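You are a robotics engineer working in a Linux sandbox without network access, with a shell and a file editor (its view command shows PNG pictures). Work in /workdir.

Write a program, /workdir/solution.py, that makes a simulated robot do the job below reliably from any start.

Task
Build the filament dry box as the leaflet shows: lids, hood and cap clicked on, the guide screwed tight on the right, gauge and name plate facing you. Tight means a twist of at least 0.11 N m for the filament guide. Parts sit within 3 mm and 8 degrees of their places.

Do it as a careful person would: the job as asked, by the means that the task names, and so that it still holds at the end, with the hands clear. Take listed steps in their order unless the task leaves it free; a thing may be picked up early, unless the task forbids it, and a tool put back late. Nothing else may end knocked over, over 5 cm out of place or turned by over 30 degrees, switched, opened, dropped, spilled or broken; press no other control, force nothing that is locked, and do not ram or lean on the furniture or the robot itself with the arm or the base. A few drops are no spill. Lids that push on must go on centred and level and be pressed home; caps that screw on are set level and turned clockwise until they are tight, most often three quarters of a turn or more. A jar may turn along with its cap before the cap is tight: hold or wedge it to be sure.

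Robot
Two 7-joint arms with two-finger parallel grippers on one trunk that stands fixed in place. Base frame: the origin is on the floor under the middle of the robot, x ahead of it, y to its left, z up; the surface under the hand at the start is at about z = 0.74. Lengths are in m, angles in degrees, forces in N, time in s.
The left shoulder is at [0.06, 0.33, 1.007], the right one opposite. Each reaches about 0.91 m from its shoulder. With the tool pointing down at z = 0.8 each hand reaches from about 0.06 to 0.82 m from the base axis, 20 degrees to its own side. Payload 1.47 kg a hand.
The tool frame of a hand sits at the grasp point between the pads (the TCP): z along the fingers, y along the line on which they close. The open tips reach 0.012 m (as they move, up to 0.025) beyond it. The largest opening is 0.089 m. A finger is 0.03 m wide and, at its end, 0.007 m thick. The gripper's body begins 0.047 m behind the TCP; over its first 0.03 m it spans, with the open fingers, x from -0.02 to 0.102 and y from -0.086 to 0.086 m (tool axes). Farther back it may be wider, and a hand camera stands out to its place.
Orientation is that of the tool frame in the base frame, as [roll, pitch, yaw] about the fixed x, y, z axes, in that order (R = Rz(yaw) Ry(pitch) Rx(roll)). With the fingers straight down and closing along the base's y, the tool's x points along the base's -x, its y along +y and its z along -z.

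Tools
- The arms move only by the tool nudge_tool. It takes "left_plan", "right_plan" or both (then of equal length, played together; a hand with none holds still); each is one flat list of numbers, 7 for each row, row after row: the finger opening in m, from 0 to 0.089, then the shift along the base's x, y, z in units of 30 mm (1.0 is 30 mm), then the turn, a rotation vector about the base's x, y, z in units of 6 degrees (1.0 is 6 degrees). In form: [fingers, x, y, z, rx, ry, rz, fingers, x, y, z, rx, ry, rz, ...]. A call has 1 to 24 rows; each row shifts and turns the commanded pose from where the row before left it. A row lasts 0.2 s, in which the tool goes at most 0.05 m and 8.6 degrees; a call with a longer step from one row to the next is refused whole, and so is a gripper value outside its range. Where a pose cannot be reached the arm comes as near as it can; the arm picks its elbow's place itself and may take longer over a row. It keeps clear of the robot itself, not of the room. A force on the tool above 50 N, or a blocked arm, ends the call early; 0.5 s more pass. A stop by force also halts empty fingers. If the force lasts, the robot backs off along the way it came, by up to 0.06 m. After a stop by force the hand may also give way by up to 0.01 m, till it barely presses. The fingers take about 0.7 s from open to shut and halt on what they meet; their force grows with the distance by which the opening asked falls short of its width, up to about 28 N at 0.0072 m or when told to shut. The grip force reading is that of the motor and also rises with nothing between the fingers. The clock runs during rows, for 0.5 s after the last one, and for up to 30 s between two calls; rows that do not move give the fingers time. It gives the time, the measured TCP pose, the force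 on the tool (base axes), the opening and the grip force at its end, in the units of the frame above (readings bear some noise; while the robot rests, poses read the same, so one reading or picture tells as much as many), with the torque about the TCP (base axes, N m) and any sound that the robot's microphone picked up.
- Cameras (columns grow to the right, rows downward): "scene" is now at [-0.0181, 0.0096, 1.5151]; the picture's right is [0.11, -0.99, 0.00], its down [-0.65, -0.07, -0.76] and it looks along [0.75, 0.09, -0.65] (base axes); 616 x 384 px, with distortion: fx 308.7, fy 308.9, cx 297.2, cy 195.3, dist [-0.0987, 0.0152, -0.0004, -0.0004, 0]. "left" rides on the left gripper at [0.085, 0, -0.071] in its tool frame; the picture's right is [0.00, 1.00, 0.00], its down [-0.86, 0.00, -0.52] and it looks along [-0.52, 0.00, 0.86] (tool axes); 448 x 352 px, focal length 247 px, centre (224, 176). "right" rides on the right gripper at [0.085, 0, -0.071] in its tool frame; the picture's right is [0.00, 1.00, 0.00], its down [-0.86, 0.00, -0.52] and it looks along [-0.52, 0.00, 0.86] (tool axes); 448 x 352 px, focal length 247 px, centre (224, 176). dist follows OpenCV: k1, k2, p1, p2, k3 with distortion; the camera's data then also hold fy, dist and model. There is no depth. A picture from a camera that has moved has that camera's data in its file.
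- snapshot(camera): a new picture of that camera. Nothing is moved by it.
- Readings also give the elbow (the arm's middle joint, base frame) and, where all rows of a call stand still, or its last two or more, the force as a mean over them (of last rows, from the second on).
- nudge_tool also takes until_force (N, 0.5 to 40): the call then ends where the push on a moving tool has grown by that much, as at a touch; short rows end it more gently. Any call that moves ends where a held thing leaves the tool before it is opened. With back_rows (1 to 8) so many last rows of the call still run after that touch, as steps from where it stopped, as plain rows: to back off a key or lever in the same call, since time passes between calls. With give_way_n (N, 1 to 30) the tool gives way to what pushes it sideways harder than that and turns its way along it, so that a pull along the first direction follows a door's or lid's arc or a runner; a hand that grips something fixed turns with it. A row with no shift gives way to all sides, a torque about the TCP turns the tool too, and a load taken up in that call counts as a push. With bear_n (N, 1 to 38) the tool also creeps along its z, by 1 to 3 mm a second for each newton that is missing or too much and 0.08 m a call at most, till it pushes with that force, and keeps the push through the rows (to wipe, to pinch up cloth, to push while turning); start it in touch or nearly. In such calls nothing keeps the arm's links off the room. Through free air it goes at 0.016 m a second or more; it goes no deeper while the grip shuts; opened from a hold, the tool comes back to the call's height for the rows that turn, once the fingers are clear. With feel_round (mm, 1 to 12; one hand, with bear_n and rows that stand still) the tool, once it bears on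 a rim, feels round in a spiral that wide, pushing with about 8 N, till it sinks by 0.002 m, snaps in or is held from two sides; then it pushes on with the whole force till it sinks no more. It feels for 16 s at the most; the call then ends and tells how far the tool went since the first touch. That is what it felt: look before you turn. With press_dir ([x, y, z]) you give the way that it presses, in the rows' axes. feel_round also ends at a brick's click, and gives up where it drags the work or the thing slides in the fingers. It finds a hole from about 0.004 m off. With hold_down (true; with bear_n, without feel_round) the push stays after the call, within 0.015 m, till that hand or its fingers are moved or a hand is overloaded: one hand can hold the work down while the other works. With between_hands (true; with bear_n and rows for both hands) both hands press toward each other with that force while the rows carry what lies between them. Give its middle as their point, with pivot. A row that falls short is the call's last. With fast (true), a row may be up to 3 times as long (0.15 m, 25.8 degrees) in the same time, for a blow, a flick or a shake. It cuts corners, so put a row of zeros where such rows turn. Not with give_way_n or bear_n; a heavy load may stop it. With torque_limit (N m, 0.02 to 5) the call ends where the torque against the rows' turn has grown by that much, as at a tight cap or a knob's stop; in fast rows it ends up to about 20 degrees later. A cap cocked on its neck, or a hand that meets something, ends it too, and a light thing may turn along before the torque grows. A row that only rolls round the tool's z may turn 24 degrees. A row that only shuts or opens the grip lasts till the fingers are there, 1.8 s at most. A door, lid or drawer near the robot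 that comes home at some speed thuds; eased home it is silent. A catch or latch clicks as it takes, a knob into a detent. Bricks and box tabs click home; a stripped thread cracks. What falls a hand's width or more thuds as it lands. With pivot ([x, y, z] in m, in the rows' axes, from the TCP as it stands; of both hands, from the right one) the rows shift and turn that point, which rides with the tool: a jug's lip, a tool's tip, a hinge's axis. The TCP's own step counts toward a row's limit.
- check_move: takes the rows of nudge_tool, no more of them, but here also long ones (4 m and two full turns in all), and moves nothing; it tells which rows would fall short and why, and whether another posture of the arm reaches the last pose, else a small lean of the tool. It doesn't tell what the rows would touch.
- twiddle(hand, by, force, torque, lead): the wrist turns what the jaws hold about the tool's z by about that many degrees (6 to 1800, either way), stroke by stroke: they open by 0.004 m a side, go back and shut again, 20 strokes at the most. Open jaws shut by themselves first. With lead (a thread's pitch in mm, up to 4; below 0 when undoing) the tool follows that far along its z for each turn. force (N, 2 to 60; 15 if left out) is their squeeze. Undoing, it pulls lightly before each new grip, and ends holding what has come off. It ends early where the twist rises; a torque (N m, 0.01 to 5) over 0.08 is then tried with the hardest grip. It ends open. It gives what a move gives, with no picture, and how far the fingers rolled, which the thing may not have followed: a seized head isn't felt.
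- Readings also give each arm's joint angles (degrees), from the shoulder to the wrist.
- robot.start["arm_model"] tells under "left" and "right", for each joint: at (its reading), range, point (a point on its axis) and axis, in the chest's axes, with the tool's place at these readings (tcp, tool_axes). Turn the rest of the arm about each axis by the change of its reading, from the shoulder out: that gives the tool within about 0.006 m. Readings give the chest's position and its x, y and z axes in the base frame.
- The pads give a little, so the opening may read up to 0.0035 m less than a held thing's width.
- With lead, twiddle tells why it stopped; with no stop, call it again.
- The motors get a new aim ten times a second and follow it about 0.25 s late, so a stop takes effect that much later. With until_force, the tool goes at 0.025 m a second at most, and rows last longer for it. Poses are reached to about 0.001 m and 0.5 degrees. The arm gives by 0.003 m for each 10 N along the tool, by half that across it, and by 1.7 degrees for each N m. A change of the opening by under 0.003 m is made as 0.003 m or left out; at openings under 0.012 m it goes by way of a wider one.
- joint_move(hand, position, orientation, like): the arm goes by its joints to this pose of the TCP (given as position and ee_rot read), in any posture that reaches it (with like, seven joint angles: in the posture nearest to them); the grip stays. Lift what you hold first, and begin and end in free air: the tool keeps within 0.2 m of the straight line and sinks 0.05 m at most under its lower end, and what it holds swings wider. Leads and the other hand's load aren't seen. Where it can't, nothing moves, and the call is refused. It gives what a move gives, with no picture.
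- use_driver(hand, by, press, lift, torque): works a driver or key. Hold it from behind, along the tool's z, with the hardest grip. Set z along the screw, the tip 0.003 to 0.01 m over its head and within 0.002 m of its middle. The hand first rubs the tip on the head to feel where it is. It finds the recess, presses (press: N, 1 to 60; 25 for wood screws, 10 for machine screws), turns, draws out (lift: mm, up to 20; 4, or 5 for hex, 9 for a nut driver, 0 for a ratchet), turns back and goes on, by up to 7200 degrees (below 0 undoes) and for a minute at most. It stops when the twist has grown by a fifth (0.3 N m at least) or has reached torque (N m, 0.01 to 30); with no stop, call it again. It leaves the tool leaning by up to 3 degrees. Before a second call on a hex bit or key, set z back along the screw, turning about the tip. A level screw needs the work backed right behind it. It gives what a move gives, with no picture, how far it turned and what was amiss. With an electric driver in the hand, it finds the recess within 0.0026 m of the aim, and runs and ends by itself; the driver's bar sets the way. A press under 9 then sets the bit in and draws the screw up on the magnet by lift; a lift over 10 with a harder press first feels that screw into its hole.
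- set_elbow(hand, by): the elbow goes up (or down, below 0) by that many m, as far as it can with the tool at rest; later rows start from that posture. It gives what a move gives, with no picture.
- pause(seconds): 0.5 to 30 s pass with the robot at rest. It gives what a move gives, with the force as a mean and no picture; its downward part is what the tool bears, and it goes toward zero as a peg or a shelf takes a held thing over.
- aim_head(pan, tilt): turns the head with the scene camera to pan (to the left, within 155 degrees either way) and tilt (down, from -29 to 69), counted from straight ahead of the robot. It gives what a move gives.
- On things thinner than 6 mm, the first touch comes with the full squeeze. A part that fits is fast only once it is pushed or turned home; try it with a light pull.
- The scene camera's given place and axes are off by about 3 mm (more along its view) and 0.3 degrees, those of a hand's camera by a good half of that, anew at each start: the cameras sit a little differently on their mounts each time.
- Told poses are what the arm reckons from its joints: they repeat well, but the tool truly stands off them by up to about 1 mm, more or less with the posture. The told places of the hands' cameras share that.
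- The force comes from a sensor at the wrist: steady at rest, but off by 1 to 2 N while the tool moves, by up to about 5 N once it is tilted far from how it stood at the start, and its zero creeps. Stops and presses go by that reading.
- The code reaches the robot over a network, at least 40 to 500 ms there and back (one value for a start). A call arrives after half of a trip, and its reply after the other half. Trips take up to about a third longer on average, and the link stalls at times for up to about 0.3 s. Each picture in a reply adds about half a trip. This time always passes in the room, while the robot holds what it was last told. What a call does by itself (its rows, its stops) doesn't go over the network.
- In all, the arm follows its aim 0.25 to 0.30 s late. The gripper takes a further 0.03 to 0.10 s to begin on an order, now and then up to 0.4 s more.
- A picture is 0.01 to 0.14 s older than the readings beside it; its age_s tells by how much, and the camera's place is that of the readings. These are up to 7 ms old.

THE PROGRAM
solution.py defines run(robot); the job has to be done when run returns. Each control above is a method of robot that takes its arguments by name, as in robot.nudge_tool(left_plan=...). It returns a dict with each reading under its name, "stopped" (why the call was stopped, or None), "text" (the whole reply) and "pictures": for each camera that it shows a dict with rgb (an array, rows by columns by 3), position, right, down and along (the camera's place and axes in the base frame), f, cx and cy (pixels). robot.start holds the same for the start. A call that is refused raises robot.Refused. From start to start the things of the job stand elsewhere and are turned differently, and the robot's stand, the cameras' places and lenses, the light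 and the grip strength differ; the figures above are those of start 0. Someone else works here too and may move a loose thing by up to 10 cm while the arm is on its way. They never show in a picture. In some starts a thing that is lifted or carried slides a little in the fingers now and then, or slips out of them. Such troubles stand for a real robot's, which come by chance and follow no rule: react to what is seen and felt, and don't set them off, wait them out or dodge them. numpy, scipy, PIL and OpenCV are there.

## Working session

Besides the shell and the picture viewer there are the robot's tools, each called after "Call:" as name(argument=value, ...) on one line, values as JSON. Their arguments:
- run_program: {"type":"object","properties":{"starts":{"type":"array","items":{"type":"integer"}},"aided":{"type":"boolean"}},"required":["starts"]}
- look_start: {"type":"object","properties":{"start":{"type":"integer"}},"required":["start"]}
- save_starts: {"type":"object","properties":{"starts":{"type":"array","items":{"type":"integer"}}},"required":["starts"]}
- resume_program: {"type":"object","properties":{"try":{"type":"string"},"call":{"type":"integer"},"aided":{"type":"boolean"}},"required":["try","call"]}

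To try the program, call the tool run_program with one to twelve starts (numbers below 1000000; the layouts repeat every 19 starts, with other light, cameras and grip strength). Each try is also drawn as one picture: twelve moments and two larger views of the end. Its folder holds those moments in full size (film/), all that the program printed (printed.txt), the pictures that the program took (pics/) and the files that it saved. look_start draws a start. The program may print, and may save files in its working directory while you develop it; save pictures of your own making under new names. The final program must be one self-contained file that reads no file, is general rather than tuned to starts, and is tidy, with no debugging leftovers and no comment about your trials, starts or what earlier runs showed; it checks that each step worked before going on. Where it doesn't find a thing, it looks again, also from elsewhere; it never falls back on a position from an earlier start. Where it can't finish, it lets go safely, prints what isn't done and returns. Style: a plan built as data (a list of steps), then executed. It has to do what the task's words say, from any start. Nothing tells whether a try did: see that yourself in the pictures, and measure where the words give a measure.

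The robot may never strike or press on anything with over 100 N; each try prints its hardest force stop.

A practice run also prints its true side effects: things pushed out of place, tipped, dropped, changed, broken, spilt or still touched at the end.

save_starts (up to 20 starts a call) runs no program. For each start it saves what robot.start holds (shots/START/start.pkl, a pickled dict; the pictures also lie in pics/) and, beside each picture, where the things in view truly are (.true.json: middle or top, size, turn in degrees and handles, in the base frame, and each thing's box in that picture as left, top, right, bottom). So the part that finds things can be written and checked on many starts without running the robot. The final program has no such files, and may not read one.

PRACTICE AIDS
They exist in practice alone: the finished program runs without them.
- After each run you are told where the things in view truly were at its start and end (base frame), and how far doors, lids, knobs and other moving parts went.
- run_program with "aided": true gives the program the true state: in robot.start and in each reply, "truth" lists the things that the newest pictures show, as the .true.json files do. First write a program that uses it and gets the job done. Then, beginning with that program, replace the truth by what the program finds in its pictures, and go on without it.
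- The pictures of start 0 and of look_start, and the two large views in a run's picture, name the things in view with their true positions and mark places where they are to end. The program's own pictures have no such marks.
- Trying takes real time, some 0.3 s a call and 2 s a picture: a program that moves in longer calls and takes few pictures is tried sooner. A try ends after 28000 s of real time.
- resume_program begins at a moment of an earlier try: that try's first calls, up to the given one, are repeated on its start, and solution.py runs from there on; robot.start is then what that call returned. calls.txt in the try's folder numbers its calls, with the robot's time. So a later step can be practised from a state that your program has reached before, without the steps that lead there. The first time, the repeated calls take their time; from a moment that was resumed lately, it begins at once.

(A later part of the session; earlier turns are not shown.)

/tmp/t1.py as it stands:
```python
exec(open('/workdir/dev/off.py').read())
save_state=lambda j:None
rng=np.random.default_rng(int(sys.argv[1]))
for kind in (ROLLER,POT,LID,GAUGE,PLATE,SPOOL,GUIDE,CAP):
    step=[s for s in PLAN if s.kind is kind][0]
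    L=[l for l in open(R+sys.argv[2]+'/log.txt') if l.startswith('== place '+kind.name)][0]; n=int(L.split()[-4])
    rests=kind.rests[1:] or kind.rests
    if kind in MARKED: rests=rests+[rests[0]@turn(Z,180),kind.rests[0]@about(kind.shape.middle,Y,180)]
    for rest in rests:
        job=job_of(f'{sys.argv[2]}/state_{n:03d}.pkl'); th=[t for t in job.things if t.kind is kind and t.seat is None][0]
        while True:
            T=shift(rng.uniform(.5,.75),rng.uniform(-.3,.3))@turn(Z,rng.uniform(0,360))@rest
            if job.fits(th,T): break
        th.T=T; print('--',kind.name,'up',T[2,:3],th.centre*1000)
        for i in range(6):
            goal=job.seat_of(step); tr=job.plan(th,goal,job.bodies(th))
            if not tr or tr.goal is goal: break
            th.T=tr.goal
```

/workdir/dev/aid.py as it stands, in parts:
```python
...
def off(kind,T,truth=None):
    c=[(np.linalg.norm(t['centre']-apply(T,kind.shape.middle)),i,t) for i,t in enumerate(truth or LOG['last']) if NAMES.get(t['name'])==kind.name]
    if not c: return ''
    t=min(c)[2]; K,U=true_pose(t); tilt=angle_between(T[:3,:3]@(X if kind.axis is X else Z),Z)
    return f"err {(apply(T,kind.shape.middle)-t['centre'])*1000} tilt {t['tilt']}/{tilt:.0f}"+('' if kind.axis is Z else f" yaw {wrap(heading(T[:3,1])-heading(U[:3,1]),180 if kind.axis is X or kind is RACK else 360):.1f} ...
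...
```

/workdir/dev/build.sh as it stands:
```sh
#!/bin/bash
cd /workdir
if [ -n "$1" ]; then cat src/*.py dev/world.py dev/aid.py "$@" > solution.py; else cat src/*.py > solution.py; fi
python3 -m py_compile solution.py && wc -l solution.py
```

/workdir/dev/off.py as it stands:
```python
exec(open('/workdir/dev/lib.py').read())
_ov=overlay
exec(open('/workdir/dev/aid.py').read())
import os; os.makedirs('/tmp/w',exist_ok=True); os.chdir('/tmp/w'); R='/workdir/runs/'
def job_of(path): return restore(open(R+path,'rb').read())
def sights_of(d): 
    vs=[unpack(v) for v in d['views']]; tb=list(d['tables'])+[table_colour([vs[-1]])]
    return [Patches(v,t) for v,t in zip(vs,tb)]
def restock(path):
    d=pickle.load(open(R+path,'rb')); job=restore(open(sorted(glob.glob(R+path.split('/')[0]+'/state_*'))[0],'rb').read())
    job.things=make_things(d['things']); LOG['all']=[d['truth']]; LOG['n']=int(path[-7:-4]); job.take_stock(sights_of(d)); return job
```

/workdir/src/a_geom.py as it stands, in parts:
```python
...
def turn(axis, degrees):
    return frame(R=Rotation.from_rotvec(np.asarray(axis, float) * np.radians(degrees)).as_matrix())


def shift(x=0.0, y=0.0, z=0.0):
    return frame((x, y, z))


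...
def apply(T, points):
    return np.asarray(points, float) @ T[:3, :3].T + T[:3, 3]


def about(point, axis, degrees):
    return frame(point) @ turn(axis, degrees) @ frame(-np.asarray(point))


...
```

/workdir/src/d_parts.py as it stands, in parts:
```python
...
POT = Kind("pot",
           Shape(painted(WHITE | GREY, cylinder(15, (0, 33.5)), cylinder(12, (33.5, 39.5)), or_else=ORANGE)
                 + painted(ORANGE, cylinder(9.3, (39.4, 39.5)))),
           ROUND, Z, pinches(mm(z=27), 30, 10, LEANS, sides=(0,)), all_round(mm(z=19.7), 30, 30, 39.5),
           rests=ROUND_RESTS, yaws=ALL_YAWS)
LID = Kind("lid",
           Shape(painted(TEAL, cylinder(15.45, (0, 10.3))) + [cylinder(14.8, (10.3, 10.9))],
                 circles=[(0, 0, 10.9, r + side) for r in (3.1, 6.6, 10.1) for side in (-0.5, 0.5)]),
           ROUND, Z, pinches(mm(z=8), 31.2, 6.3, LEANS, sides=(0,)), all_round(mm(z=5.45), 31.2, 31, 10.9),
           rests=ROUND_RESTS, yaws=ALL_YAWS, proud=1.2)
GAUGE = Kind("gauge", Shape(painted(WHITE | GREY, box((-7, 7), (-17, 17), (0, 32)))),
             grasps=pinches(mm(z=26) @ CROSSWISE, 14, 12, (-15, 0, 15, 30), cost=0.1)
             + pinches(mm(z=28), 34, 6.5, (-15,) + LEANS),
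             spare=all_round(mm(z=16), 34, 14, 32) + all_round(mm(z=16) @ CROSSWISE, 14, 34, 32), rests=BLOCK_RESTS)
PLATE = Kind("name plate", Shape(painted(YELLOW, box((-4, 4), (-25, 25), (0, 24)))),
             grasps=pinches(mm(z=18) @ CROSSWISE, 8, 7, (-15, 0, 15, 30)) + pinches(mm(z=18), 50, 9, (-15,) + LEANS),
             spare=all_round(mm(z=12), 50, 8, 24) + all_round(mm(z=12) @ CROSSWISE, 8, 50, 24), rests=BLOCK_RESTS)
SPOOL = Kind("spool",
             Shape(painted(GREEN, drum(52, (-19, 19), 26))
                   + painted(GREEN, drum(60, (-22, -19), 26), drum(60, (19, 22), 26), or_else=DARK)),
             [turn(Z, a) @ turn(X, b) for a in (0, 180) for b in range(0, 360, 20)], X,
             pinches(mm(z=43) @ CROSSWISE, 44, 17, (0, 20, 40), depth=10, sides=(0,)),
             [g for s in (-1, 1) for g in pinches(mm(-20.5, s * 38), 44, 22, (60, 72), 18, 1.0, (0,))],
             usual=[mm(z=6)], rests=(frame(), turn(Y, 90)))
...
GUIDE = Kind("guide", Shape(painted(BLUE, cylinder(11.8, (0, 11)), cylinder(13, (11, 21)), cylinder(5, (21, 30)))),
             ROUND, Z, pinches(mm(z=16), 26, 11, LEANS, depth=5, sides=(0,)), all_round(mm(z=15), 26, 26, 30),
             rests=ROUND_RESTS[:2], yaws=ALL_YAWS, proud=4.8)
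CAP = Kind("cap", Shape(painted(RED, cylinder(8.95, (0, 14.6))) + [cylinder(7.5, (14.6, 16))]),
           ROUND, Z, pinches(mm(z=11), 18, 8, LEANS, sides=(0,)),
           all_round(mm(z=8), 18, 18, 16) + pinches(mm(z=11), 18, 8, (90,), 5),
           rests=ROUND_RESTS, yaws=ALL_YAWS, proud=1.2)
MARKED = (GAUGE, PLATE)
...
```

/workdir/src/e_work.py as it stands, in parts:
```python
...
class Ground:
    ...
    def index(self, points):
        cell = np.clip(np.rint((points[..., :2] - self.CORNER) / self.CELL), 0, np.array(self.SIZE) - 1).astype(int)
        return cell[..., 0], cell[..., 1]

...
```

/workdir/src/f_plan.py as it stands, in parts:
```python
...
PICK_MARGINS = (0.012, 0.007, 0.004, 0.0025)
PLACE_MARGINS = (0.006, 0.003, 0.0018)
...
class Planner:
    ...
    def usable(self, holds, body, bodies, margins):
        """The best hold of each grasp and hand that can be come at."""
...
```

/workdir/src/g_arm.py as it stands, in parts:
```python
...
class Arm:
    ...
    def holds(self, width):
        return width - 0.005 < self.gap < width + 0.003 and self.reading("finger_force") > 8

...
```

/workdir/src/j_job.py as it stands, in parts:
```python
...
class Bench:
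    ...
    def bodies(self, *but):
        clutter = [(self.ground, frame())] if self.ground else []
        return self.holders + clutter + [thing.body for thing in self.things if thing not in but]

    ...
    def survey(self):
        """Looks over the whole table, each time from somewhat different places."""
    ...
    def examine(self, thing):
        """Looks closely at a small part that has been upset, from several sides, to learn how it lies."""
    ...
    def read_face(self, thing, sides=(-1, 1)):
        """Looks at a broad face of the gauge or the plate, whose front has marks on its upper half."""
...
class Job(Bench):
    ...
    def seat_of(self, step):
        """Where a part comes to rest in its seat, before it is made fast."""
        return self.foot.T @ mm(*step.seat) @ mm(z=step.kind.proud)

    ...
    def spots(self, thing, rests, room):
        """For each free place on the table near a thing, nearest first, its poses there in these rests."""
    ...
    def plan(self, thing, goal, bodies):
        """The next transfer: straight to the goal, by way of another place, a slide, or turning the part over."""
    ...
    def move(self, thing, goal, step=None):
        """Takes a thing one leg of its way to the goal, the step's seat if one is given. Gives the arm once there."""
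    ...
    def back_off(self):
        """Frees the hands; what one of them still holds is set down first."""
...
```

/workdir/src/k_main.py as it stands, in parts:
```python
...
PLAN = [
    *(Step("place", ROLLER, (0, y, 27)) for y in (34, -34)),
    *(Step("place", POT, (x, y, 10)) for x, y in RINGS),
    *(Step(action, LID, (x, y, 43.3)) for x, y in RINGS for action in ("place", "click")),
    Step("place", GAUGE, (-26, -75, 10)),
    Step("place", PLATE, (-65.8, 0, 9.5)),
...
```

```bash
cd /workdir; cat > /tmp/t3.py <<'E'
exec(open('/workdir/dev/off.py').read())
save_state=lambda j:None
def case(kind,n,rest,x,y):
  for yaw in (0,100,200):
    job=job_of(f'025_start70/state_{n:03d}.pkl'); th=[t for t in job.things if t.kind is kind and t.seat is None][0]
    T=turn(Z,yaw)@rest; c=apply(T,kind.shape.middle); th.T=shift(x-c[0],y-c[1])@T; goal=job.seat_of([s for s in PLAN if s.kind is kind][0]); b=job.bodies(th); P=job.planner; G=kind.grasps+kind.spare
    ix=lambda hs:sorted({(h.hand[0]+str([g is h.grasp for g in G].index(True))) for h in hs})
    picks,places=P.holds(kind,[th.T,goal],G)
    print(kind.name,yaw,'picks',ix(picks),'usable',ix(P.usable(picks,(kind.shape,th.T),b,PICK_MARGINS)),'places',ix(P.usable(places,(kind.shape,goal),b,PLACE_MARGINS)))
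    job.plan(th,goal,b)
case(GAUGE,251,GAUGE.rests[1]@turn(Z,180),.748,.282)
case(PLATE,280,PLATE.rests[0]@about(PLATE.shape.middle,Y,180),.648,.209)
case(SPOOL,306,SPOOL.rests[1],.55,.3)
case(CAP,628,CAP.rests[2],.515,-.25)
E
python3 /tmp/t3.py 2>&1 | sed "s/open.*\] to/to/;s/', '/ /g" | cut -c1-330
```

```text
gauge 0 picks ['l30 l34 l35 l57 l58 l59'] usable [] places ['l10 l11 l12 l13 l14 r10 r11 r12 r13 r14 r15 r2']
 #251 plan gauge NONE cpu 2 [748. 282. 747.]
gauge 100 picks ['l30 l31 l32 l33 l34 l35 l53 l54 l55'] usable [] places ['l10 l11 l12 l13 l14 r10 r11 r12 r13 r14 r15 r2']
 #251 plan gauge NONE cpu 2 [748. 282. 747.]
gauge 200 picks ['l31 l32 l33 l34 l53 l54 l55'] usable [] places ['l10 l11 l12 l13 l14 r10 r11 r12 r13 r14 r15 r2']
 #251 plan gauge NONE cpu 2 [748. 282. 747.]
name plate 0 picks ['l36 l37 l38 l39 l40 l41 l52 l53 l68 l69 l70 l71 l72 l73 l88 l89 l90 l92 l93 l94 r52 r53 r94'] usable ['l52 l53 l92 r52 r53'] places ['l10 l11 l12 l13 l5 l6 l9 r10 r11 r12 r13 r2']
 #280 plan name plate NONE cpu 11 [648. 209. 752.]
name plate 100 picks ['l36 l37 l38 l39 l40 l41 l52 l53 l54 l55 l68 l69 l70 l71 l72 l73 l88 l89 l90 r88 r89 r90'] usable ['l52'] places ['l10 l11 l12 l13 l5 l6 l9 r10 r11 r12 r13 r2']
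 #280 plan name plate NONE cpu 3 [648. 209. 752.]
name plate 200 picks ['l36 l37 l38 l39 l40 l41 l54 l55 l68 l69 l70 l71 l72 l73 l88 l89 l92 l93 l94 r54 r55'] usable ['l54 l55 r54 r55'] places ['l10 l11 l12 l13 l5 l6 l9 r10 r11 r12 r13 r2']
 #280 plan name plate l55 lean 30/60 to [550. 350. 744.] VIA tilt 90 cpu 3
spool 0 picks ['l3 l4 l5 l6 r3 r4 r5 r6'] usable [] places ['l0 l1 r0 r1']
 #306 plan spool NONE cpu 1 [550. 300. 762.]
spool 100 picks ['l3 l4 l5 l6 r3 r4 r5 r6'] usable [] places ['l0 l1 r0 r1']
 #306 plan spool NONE cpu 1 [550. 300. 762.]
spool 200 picks ['l3 l4 l5 l6 r3 r4 r5 r6'] usable [] places ['l0 l1 r0 r1']
 #306 plan spool NONE cpu 1 [550. 300. 762.]
cap 0 picks ['l19 l21 l22 l24 l35 l36 l37 l38 r19 r20 r21 r22 r23 r24 r35 r36 r37 r38'] usable ['l21 l24 l35 l37 r19 r20 r21 r22 r23 r24 r36 r38'] places ['l2 l3 l4 l5 l6 l9 r12 r2 r3 r4 r5 r9']
 #628 plan cap r38 lean 30/60 to [ 500. -250.  749.] VIA tilt 90 cpu 2
cap 100 picks ['l19 l21 l22 l24 l35 l36 l37 l38 r19 r20 r21 r22 r23 r24 r35 r36 r37 r38'] usable ['l21 l24 l35 l37 r19 r20 r21 r22 r23 r24 r36 r38'] places ['l2 l3 l4 l5 l6 l9 r12 r2 r3 r4 r5 r9']
 #628 plan cap r36 lean 30/60 to [ 500. -250.  749.] VIA tilt 90 cpu 2
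cap 200 picks ['l19 l21 l22 l24 l35 l36 l37 l38 r19 r20 r21 r22 r23 r24 r35 r36 r37 r38'] usable ['l21 l24 l35 l37 r19 r20 r21 r22 r23 r24 r36 r38'] places ['l2 l3 l4 l5 l6 l9 r12 r2 r3 r4 r5 r9']
 #628 plan cap r36 lean 30/60 to [ 500. -250.  749.] VIA tilt 90 cpu 2
```

```bash
cd /workdir; sed -i 's/pinches(mm(-20.5, s \* 38), 44, 22/pinches(mm(-20.5, s * 38, 2.4), 44, 22/' src/d_parts.py; sed -i 's/job.fits(th,T)/job.fits(th,T,0.035)/; s/for kind in (ROLLER,POT,LID,GAUGE,PLATE,SPOOL,GUIDE,CAP)/for kind in (GAUGE,PLATE,SPOOL,SPOOL,CAP)/' /tmp/t1.py; python3 /tmp/t1.py 1 025_start70 2>&1 | sed 's/open.*\] to/to/' | cut -c1-150
cat > dev/m_flip.py <<'E'
def main(job):
    job.survey()
    for kind,rest in ((LID,LID.rests[2]),(CAP,CAP.rests[2]),(POT,POT.rests[2]),(GUIDE,GUIDE.rests[1]),(PLATE,PLATE.rests[1]),(GAUGE,GAUGE.rests[0]@about(GAUGE.shape.middle,Y,180))):
        try:
            th=[t for t in job.things if t.kind is kind][0]
            def exam():
                T=th.T
                try: job.examine(th)
                except Trouble as t: print(t)
                if kind.axis is Z and T[:3,2]@th.T[:3,2]<0.8: print('WRONG'); th.T=T
                if kind in MARKED: job.read_face(th)
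            exam()
            goal=sum(itertools.islice(job.spots(th,[rest],0.08),1),[])[0]
            for i in range(5):
                print('== flip',kind.name); done=job.move(th,goal); exam()
                if done: break
        except Trouble as t: print(t,'; looking again'); job.back_off()
    job.survey()
E
dev/build.sh dev/m_flip.py
```

```text
-- gauge up [-1.  0.  0.] [577.2 188.2 747. ]
 #251 plan gauge l49 lean 60/30 to [500. 200. 740.] VIA tilt 0 cpu 3
 #251 plan gauge r11 lean 15/15 to [681.3 -25.1 750.3]  cpu 0
-- gauge up [0. 1. 0.] [522.4 198.3 757. ]
 #251 plan gauge l93 lean 60/30 to [500. 200. 740.] VIA tilt 0 cpu 4
 #251 plan gauge l11 lean 15/15 to [681.3 -25.1 750.3]  cpu 0
-- gauge up [1. 0. 0.] [ 557.7 -263.7  747. ]
 #251 plan gauge r54 lean 30/60 to [ 600. -300.  740.] VIA tilt 0 cpu 3
 #251 plan gauge r2 lean 15/15 to [681.3 -25.1 750.3]  cpu 0
-- gauge up [-0.  0. -1.] [ 568.5 -295.7  756. ]
 #251 plan gauge l102 lean 60/30 to [ 450. -200.  757.] VIA tilt 90 cpu 3
 #251 plan gauge r90 lean 30/60 to [ 450. -200.  740.] VIA tilt 0 cpu 3
 #251 plan gauge r11 lean 15/15 to [681.3 -25.1 750.3]  cpu 0
-- name plate up [-1.  0.  0.] [564.2 172.8 744. ]
 #280 plan name plate l46 lean 0/0 to [550. 200. 744.] VIA tilt 90 cpu 4
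 #280 plan name plate r49 lean 60/30 to [550. 200. 740.] VIA tilt 0 cpu 3
 #280 plan name plate l10 lean 8/8 to [644.6  49.6 750.2]  cpu 0
-- name plate up [0. 1. 0.] [552.1 -70.  765. ]
 #280 plan name plate r66 lean 0/0 to [ 450. -150.  765.] VIA tilt 90 cpu 3
 #280 plan name plate l85 lean 60/30 to [ 550. -100.  740.] VIA tilt 0 cpu 3
 #280 plan name plate r11 lean 15/15 to [644.6  49.6 750.2]  cpu 0
-- name plate up [1. 0. 0.] [ 490.9 -136.8  744. ]
 #280 plan name plate l51 lean 60/30 to [ 450. -100.  740.] VIA tilt 0 cpu 2
 #280 plan name plate l11 lean 15/15 to [644.6  49.6 750.2]  cpu 0
-- name plate up [-0.  0. -1.] [646.6 203.8 752. ]
 #280 plan name plate NONE cpu 3 [646.6 203.8 752. ]
-- spool up [-1.  0.  0.] [518.8 277.7 762. ]
 #306 plan spool l5 lean 30/85 to [708.   49.1 827.1]  cpu 1
-- spool up [-1.  0.  0.] [534.5 290.2 762. ]
 #306 plan spool l5 lean 30/85 to [708.   49.1 827.1]  cpu 1
-- cap up [-1.  0.  0.] [ 586.4 -271.1  749. ]
 #628 plan cap r39 lean 0/90 to [707.8 -24.8 925. ]  cpu 2
-- cap up [-0.  0. -1.] [ 511.6 -259.   748. ]
 #628 plan cap r38 lean 30/60 to [ 500. -250.  749.] VIA tilt 90 cpu 2
 #628 plan cap r40 lean 0/90 to [707.8 -24.8 925. ]  cpu 2
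2079 solution.py
```

Call:
run_program(starts=[70], aided=true)

```text
start 70: the program ran to its end; ended at 797 s after 398 calls; force stops 0; side effects: drybox gauge on the floor; picture: runs/026_start70/film.png
truly, at the start (base frame, m): spool roller middle [0.557, 0.082, 0.763], turned -104.0 degrees; spool roller middle [0.539, 0.015, 0.763], turned -104.0 degrees; silica gel pot middle [0.626, 0.201, 0.76], turned 71.0 degrees; silica gel pot middle [0.505, 0.374, 0.76], turned 88.0 degrees; silica gel pot middle [0.715, 0.422, 0.76], turned -69.0 degrees; humidity gauge middle [0.626, -0.156, 0.756], turned -80.0 degrees; name plate middle [0.568, -0.123, 0.752], turned -171.0 degrees; sample spool middle [0.676, 0.311, 0.806], turned -97.0 degrees; gel pot lid middle [0.513, 0.195, 0.745], turned 102.0 degrees; gel pot lid middle [0.564, 0.177, 0.745], turned 1.0 degrees; gel pot lid middle [0.594, 0.397, 0.745], turned 100.0 degrees; clear hood middle [0.767, -0.233, 0.789], turned 0.0 degrees; filament guide middle [0.552, -0.187, 0.755], turned 117.0 degrees; dust cap middle [0.674, -0.372, 0.748], turned -69.0 degrees; spool holder middle [0.676, 0.311, 0.753], turned -97.0 degrees; roller holder middle [0.548, 0.049, 0.751], turned -104.0 degrees
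truly, at the end (base frame, m): spool roller middle [0.557, 0.082, 0.763], turned -104.0 degrees; spool roller middle [0.539, 0.015, 0.763], turned -104.0 degrees; silica gel pot middle [0.626, 0.201, 0.76], turned 71.0 degrees; silica gel pot middle [0.505, 0.374, 0.76], turned 88.0 degrees; silica gel pot middle [0.715, 0.422, 0.76], turned -69.0 degrees; humidity gauge middle [0.337, -0.202, 0.007], turned -151.0 degrees; name plate middle [0.551, -0.101, 0.752], turned 150.0 degrees; sample spool middle [0.676, 0.311, 0.806], turned -97.0 degrees; gel pot lid middle [0.513, 0.195, 0.745], turned 102.0 degrees; gel pot lid middle [0.564, 0.177, 0.745], turned 1.0 degrees; gel pot lid middle [0.594, 0.397, 0.745], turned 100.0 degrees; clear hood middle [0.767, -0.233, 0.789], turned 0.0 degrees; filament guide middle [0.492, -0.213, 0.753], turned -30.0 degrees; dust cap middle [0.674, -0.372, 0.748], turned -69.0 degrees
```

```bash
cd /workdir; ls runs | tail -5; wc -l src/*; ls runs/026_start70 | head -80; grep -v '^   #' runs/026_start70/log.txt | cut -c1-220 | head -120
```

```text
025_start68
025_start69
025_start70
025_start71
026_start70
   87 src/a_geom.py
   78 src/b_kin.py
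  157 src/c_shape.py
   45 src/d_models.py
  191 src/d_parts.py
  172 src/e_view.py
  257 src/e_work.py
  244 src/f_plan.py
  157 src/g_arm.py
  510 src/j_job.py
   25 src/k_main.py
 1923 total
096_locate_guid.jpg
096_locate_guid.pkl
099_locate_guid.jpg
099_locate_guid.pkl
105_held_guid.jpg
105_held_guid.pkl
145_locate_name.jpg
145_locate_name.pkl
150_locate_name.jpg
150_locate_name.pkl
153_locate_name.jpg
153_locate_name.pkl
157_held_name.jpg
157_held_name.pkl
180_locate_name.jpg
180_locate_name.pkl
185_locate_name.jpg
185_locate_name.pkl
188_locate_name.jpg
188_locate_name.pkl
192_held_name.jpg
192_held_name.pkl
215_locate_name.jpg
215_locate_name.pkl
220_locate_name.jpg
220_locate_name.pkl
223_locate_name.jpg
223_locate_name.pkl
227_held_name.jpg
227_held_name.pkl
250_locate_name.jpg
250_locate_name.pkl
255_locate_name.jpg
255_locate_name.pkl
258_locate_name.jpg
258_locate_name.pkl
262_held_name.jpg
262_held_name.pkl
285_locate_name.jpg
285_locate_name.pkl
290_locate_name.jpg
290_locate_name.pkl
293_locate_name.jpg
293_locate_name.pkl
298_held_name.jpg
298_held_name.pkl
321_locate_name.jpg
321_locate_name.pkl
339_locate_gaug.jpg
339_locate_gaug.pkl
341_locate_gaug.jpg
341_locate_gaug.pkl
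344_locate_gaug.jpg
344_locate_gaug.pkl
349_held_gaug.jpg
349_held_gaug.pkl
371_locate_gaug.jpg
371_locate_gaug.pkl
calls.txt
exam_042_lid.jpg
exam_042_lid.pkl
exam_059_cap.jpg
exam_059_cap.pkl
exam_075_pot.jpg
exam_075_pot.pkl
exam_092_guid.jpg
exam_092_guid.pkl
exam_126_guid.jpg
exam_126_guid.pkl
exam_143_name.jpg
exam_143_name.pkl
exam_178_name.jpg
exam_178_name.pkl
exam_213_name.jpg
exam_213_name.pkl
exam_248_name.jpg
exam_248_name.pkl
exam_283_name.jpg
exam_283_name.pkl
exam_319_name.jpg
 #29 found foot m0 [698.9  49.7 755.8] err [-1.1 -0.3 -0.2] tilt 0/0 yaw -0.0
 #29 found spool m0 [674.6 310.7 806. ] err [-1.4 -0.3  0. ] tilt 90/90 yaw -0.2
 #29 found hood m0 [ 766.1 -232.5  788.4] err [-0.9  0.5 -0.6] tilt 90/90 yaw 0.1
 #29 found roller m0 [556.7  81.8 762.5] err [-0.3 -0.2 -0.5] tilt 90/90 yaw 0.3
 #29 found roller m0 [539.3  14.  762.5] err [ 0.3 -1.  -0.5] tilt 90/90 yaw -0.2
 #29 found roller rack m0 [546.8  48.5 751.5] err [-1.2 -0.5  0.5] tilt 0/0 yaw 0.1
 #29 found pot m0 [714.  421.8 759.8] err [-1.  -0.2 -0.2] tilt 0/0
 #29 found pot m0 [504.1 373.6 759.8] err [-0.9 -0.4 -0.2] tilt 0/0
 #29 found pot m0 [624.5 201.3 759.8] err [-1.5  0.3 -0.2] tilt 0/0
 #29 found lid m0 [592.3 397.1 745.4] err [-1.7  0.1  0.4] tilt 0/0
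 #29 found lid m0 [511.8 195.2 745.4] err [-1.2  0.2  0.4] tilt 0/0
 #29 found lid m0 [562.3 177.1 745.4] err [-1.7  0.1  0.4] tilt 0/0
 #29 found guide m0 [ 550.7 -187.3  755. ] err [-1.3 -0.3  0. ] tilt 0/0
 #29 found cap m0 [ 672.6 -372.1  748. ] err [-1.4 -0.1  0. ] tilt 0/0
 #29 found name plate m0 [ 566.9 -123.   752. ] err [-1.1 -0.   0. ] tilt 0/0 yaw 179.6
 #29 found gauge m0 [ 624.3 -156.6  756. ] err [-1.7 -0.6  0. ] tilt 0/0 yaw -0.2
 #29 stock cpu 17 foot err [-1.1 -0.3 -0.2] tilt 0/0 yaw -0.0 unsure []
 #29 examine lid
 #42 found lid m0 [593.3 397.5 745.4] err [-0.7  0.5  0.4] tilt 0/0
== flip lid
 #42 plan lid NONE cpu 3 [593.3 397.5 745.4]
no way to bring the lid to its place ; looking again
 #43 examine cap
 #59 found cap m0 [ 673.2 -372.2  748. ] err [-0.8 -0.2  0. ] tilt 0/0
== flip cap
 #59 plan cap NONE cpu 3 [ 673.2 -372.2  748. ]
no way to bring the cap to its place ; looking again
 #60 examine pot
 #75 found pot m0 [714.8 422.1 759.8] err [-0.2  0.1 -0.2] tilt 0/0
== flip pot
 #75 plan pot NONE cpu 4 [714.8 422.1 759.8]
no way to bring the pot to its place ; looking again
 #76 examine guide
 #92 found guide m0 [ 551.6 -187.   755. ] err [-0.4 -0.   0. ] tilt 0/0
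== flip guide
 #92 plan guide r37 lean 60/30 open 0.050/0.038 q [ 42  46 -10 146  28 -66  13] to [ 500. -200.  753.]  cpu 1
 #96 locate guide moved [-0.6  0.1 -0.1] [0. 0. 0.] s0.63/1.00 L0.66 err [-1.1  0.1 -0.1] tilt 0/0 
 #96 plan guide r33 lean 60/30 open 0.050/0.038 q [ 42  46 -10 146  28 -66  14] to [ 500. -200.  753.]  cpu 1
 #99 locate guide moved [0.1 0.1 0.1] [0. 0. 0.] s0.59/1.00 L0.66 err [-0.9  0.2 -0. ] tilt 0/0 
 #105 held guide moved [0.2 0.1 0.2] [ 0. -0. -0.] s0.60/0.79 L0.59 err [0.2 0.3 0.3] tilt 90/90 
 #109 down left 0.4
 #111 examine guide
 #126 found guide m0 [ 492.  -213.3  753. ] err [-0.  -0.3  0. ] tilt 90/90
 #126 examine name plate
 #143 found name plate m0 [ 568.1 -122.   752. ] err [0.1 1.  0. ] tilt 0/0 yaw -179.8
 #145 locate name plate moved [ 0.5 -1.1 -0. ] [ 0.   0.  -0.1] s0.68/1.00 L0.69 err [ 0.6 -0.1 -0. ] tilt 0/0 yaw -179.9 
 #145 face name plate marked True turned [  0.    0.  179.9] err [ 0.6 -0.1 -0. ] tilt 0/0 yaw 0.1
== flip name plate
 #145 plan name plate l2 lean 15/15 open 0.032/0.020 q [ 50  48  -7  82 -10  42  62] to [ 550. -100.  740.] VIA tilt 0 cpu 3
 #150 locate name plate moved [-0.8  0.4 -0. ] [ 0.   0.  -0.1] s0.90/1.00 L0.66 err [-0.2  0.3 -0. ] tilt 0/0 yaw -0.1 
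 #150 plan name plate l2 lean 15/15 open 0.032/0.020 q [ 50  47  -7  83 -10  42  62] to [ 550. -100.  740.] VIA tilt 0 cpu 3
 #153 locate name plate moved [ 0.3  0.3 -0. ] [0.  0.  0.1] s0.85/1.00 L0.67 err [ 0.   0.6 -0.1] tilt 0/0 yaw -0.0 
 #157 held name plate moved [ 0.1 -0.3 -0.2] [-0.2  0.2 -0.1] s0.81/0.49 L0.50 err [-0.1  0.5  0.5] tilt 1/0 yaw -0.1 
 #161 down left -0.0
 #163 examine name plate
 #178 found name plate m0 [ 550.6 -100.1  752. ] err [-0.4 -0.1  0. ] tilt 0/0 yaw 179.7
 #180 locate name plate moved [-0.3 -0.7 -0.2] [0.  0.  0.3] s0.79/1.00 L0.69 err [-0.7 -0.9 -0.2] tilt 0/0 yaw 180.0 
 #180 face name plate marked True turned [  -0.    -0.  -179.7] err [-0.7 -0.9 -0.2] tilt 0/0 yaw -0.0
== flip name plate
 #180 plan name plate l2 lean 15/15 open 0.032/0.020 q [44 39 -3 99 -3 27 15] to [ 550. -100.  740.] VIA tilt 0 cpu 3
 #185 locate name plate moved [-0.2  1.   0. ] [0.  0.  0.2] s0.86/1.00 L0.64 err [-0.9  0.1 -0.2] tilt 0/0 yaw 0.2 
 #185 plan name plate l2 lean 15/15 open 0.032/0.020 q [44 39 -3 99 -3 27 15] to [ 550. -100.  740.] VIA tilt 0 cpu 3
 #188 locate name plate moved [ 0.2  0.1 -0. ] [ 0.   0.  -0.5] s0.84/1.00 L0.67 err [-0.7  0.2 -0.2] tilt 0/0 yaw -0.3 
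 #192 held name plate moved [ 0.2 -0.2 -0.2] [ 0.  0. -0.] s0.81/0.49 L0.50 err [-0.5  0.9  0.5] tilt 0/0 yaw 0.2 
 #196 down left -0.1
 #198 examine name plate
 #213 found name plate m0 [ 551.1 -100.8  752. ] err [0.1 0.2 0. ] tilt 0/0 yaw 179.9
 #215 locate name plate moved [-0.1 -0.9 -0.2] [0.  0.  0.4] s0.73/1.00 L0.68 err [ 0.  -0.7 -0.2] tilt 0/0 yaw -179.7 
 #215 face name plate marked True turned [  -0.    -0.  -179.6] err [ 0.  -0.7 -0.2] tilt 0/0 yaw 0.3
== flip name plate
 #215 plan name plate l2 lean 15/15 open 0.032/0.020 q [44 39 -3 99 -3 27 16] to [ 550. -100.  740.] VIA tilt 0 cpu 3
 #220 locate name plate moved [-0.3  1.2  0. ] [ 0.   0.  -0.1] s0.93/1.00 L0.66 err [-0.3  0.4 -0.2] tilt 0/0 yaw 0.1 
 #220 plan name plate l2 lean 15/15 open 0.032/0.020 q [44 39 -3 99 -3 27 15] to [ 550. -100.  740.] VIA tilt 0 cpu 3
 #223 locate name plate moved [0.3 0.1 0. ] [ 0.   0.  -0.1] s0.83/1.00 L0.67 err [-0.1  0.5 -0.2] tilt 0/0 yaw 0.0 
 #227 held name plate moved [-0.1 -0.   0.1] [ 0.  0. -0.] s0.79/0.49 L0.52 err [-0.7  0.6  0. ] tilt 0/0 yaw -0.4 
 #231 down left -0.5
 #233 examine name plate
 #248 found name plate m0 [ 551.3 -100.   752. ] err [ 0.3 -0.   0. ] tilt 0/0 yaw 179.9
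 #250 locate name plate moved [-0.6 -1.5 -0.2] [0.  0.  0.2] s0.83/1.00 L0.69 err [-0.2 -1.5 -0.2] tilt 0/0 yaw -180.0 
 #250 face name plate marked True turned [  -0.    -0.  -179.8] err [-0.2 -1.5 -0.2] tilt 0/0 yaw 0.0
== flip name plate
 #250 plan name plate l2 lean 15/15 open 0.032/0.020 q [44 39 -3 99 -3 27 15] to [ 550. -100.  740.] VIA tilt 0 cpu 3
 #255 locate name plate moved [-0.2  1.6 -0. ] [0.  0.  0.1] s0.89/1.00 L0.66 err [-0.4  0.1 -0.2] tilt 0/0 yaw 0.1 
 #255 plan name plate l2 lean 15/15 open 0.032/0.020 q [44 39 -3 99 -3 27 15] to [ 550. -100.  740.] VIA tilt 0 cpu 3
 #258 locate name plate moved [ 0.5 -0.   0.2] [ 0.  0. -0.] s0.81/1.00 L0.66 err [ 0.1  0.1 -0. ] tilt 0/0 yaw 0.1 
 #262 held name plate moved [-0.2 -0.2 -0.1] [-0.3  0.2 -0.1] s0.74/0.49 L0.49 err [ 0.   0.6 -0.3] tilt 1/1 yaw 0.5 
 #266 down left -0.2
 #268 examine name plate
 #283 found name plate m0 [ 550.4 -100.5  752. ] err [-0.6  0.5  0. ] tilt 0/0 yaw 179.8
 #285 locate name plate moved [-0.5 -0.7 -0.2] [0.  0.  0.1] s0.79/1.00 L0.70 err [-1.1 -0.2 -0.2] tilt 0/0 yaw 179.9 
 #285 face name plate marked True turned [  -0.    -0.  -179.9] err [-1.1 -0.2 -0.2] tilt 0/0 yaw -0.1
== flip name plate
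 #285 plan name plate l2 lean 15/15 open 0.032/0.020 q [44 39 -3 99 -3 27 15] to [ 550. -100.  740.] VIA tilt 0 cpu 3
 #290 locate name plate moved [0.3 1.1 0.1] [ 0.  0. -0.] s0.92/1.00 L0.67 err [-0.8  0.9 -0.1] tilt 0/0 yaw -0.2 
 #290 plan name plate l2 lean 15/15 open 0.032/0.020 q [44 39 -3 99 -3 27 15] to [ 550. -100.  740.] VIA tilt 0 cpu 3
 #293 locate name plate moved [-0.   0.1  0.1] [0. 0. 0.] s0.82/1.00 L0.67 err [-0.8  1.  -0. ] tilt 0/0 yaw -0.1 
 #298 held name plate moved [ 0.1 -0.3 -0.2] [-0.2  0.2 -0.1] s0.78/0.49 L0.49 err [-0.7  0.9 -0.6] tilt 1/0 yaw 0.7 
 #302 down left 0.2
 #304 examine name plate
 #319 found name plate m0 [ 551.1 -101.   752. ] err [ 0.1 -0.   0. ] tilt 0/0 yaw 179.8
 #321 locate name plate moved [-0.3 -0.7 -0.2] [0.  0.  0.3] s0.78/1.00 L0.69 err [-0.2 -0.7 -0.2] tilt 0/0 yaw -179.9 
 #321 face name plate marked True turned [  -0.    -0.  -179.7] err [-0.2 -0.7 -0.2] tilt 0/0 yaw 0.1
 #321 examine gauge
 #335 found gauge m0 [ 625.2 -156.6  756. ] err [-0.8 -0.6  0. ] tilt 0/0 yaw -0.2
 #339 locate gauge moved [-0.2  0.3 -0. ] [0.  0.  0.6] s0.78/1.00 L0.49 err [-1.  -0.3 -0. ] tilt 0/0 yaw 0.4 
 #339 face gauge marked True turned [0.  0.  0.6] err [-1.  -0.3 -0. ] tilt 0/0 yaw 0.4
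== flip gauge
 #339 plan gauge r11 lean 15/15 open 0.058/0.046 q [ 19  28  -2 116  -3  21  10] to [450. -50. 740.] VIA tilt 0 cpu 4
 #341 locate gauge moved [ 0.1 -0.2 -0.1] [ 0.   0.  -0.2] s0.82/1.00 L0.61 err [-0.9 -0.5 -0.1] tilt 0/0 yaw 0.2 
 #341 plan gauge r11 lean 15/15 open 0.058/0.046 q [ 19  28  -2 116  -3  21  10] to [450. -50. 740.] VIA tilt 0 cpu 4
 #344 locate gauge moved [ 0.2  0.2 -0.1] [0.  0.  0.4] s0.41/0.76 L0.57 err [-0.8 -0.2 -0.2] tilt 0/0 yaw 0.6 
 #349 held gauge moved [0.4 0.  0.3] [ 0. -0.  0.] s0.92/0.68 L0.38 err [-0.1  0.4  0.2] tilt 1/0 yaw -0.0 
 #353 down left -3.5
 #355 examine gauge
 #367 found gauge m0 [434.5 -54.3 861.9] err [ 97.5 147.7 854.9] tilt 90/11 yaw -148.1
 #371 locate gauge moved [-3.4 -3.9 -0. ] [-0.   0.   0.4] s0.26/1.00 L0.00 err [ 94.  143.9 854.8] tilt 90/11 yaw -147.6 
the gauge is not where it was ; looking again
 #398 found spool m0 [675. 311. 806.] err [-1.  0.  0.] tilt 90/90 yaw 0.6
 #398 found hood m0 [ 766.  -232.6  788.4] err [-1.   0.4 -0.6] tilt 90/90 yaw 0.0
 #398 found roller m0 [539.2  14.2 762.5] err [ 0.2 -0.8 -0.5] tilt 90/90 yaw -0.4
```

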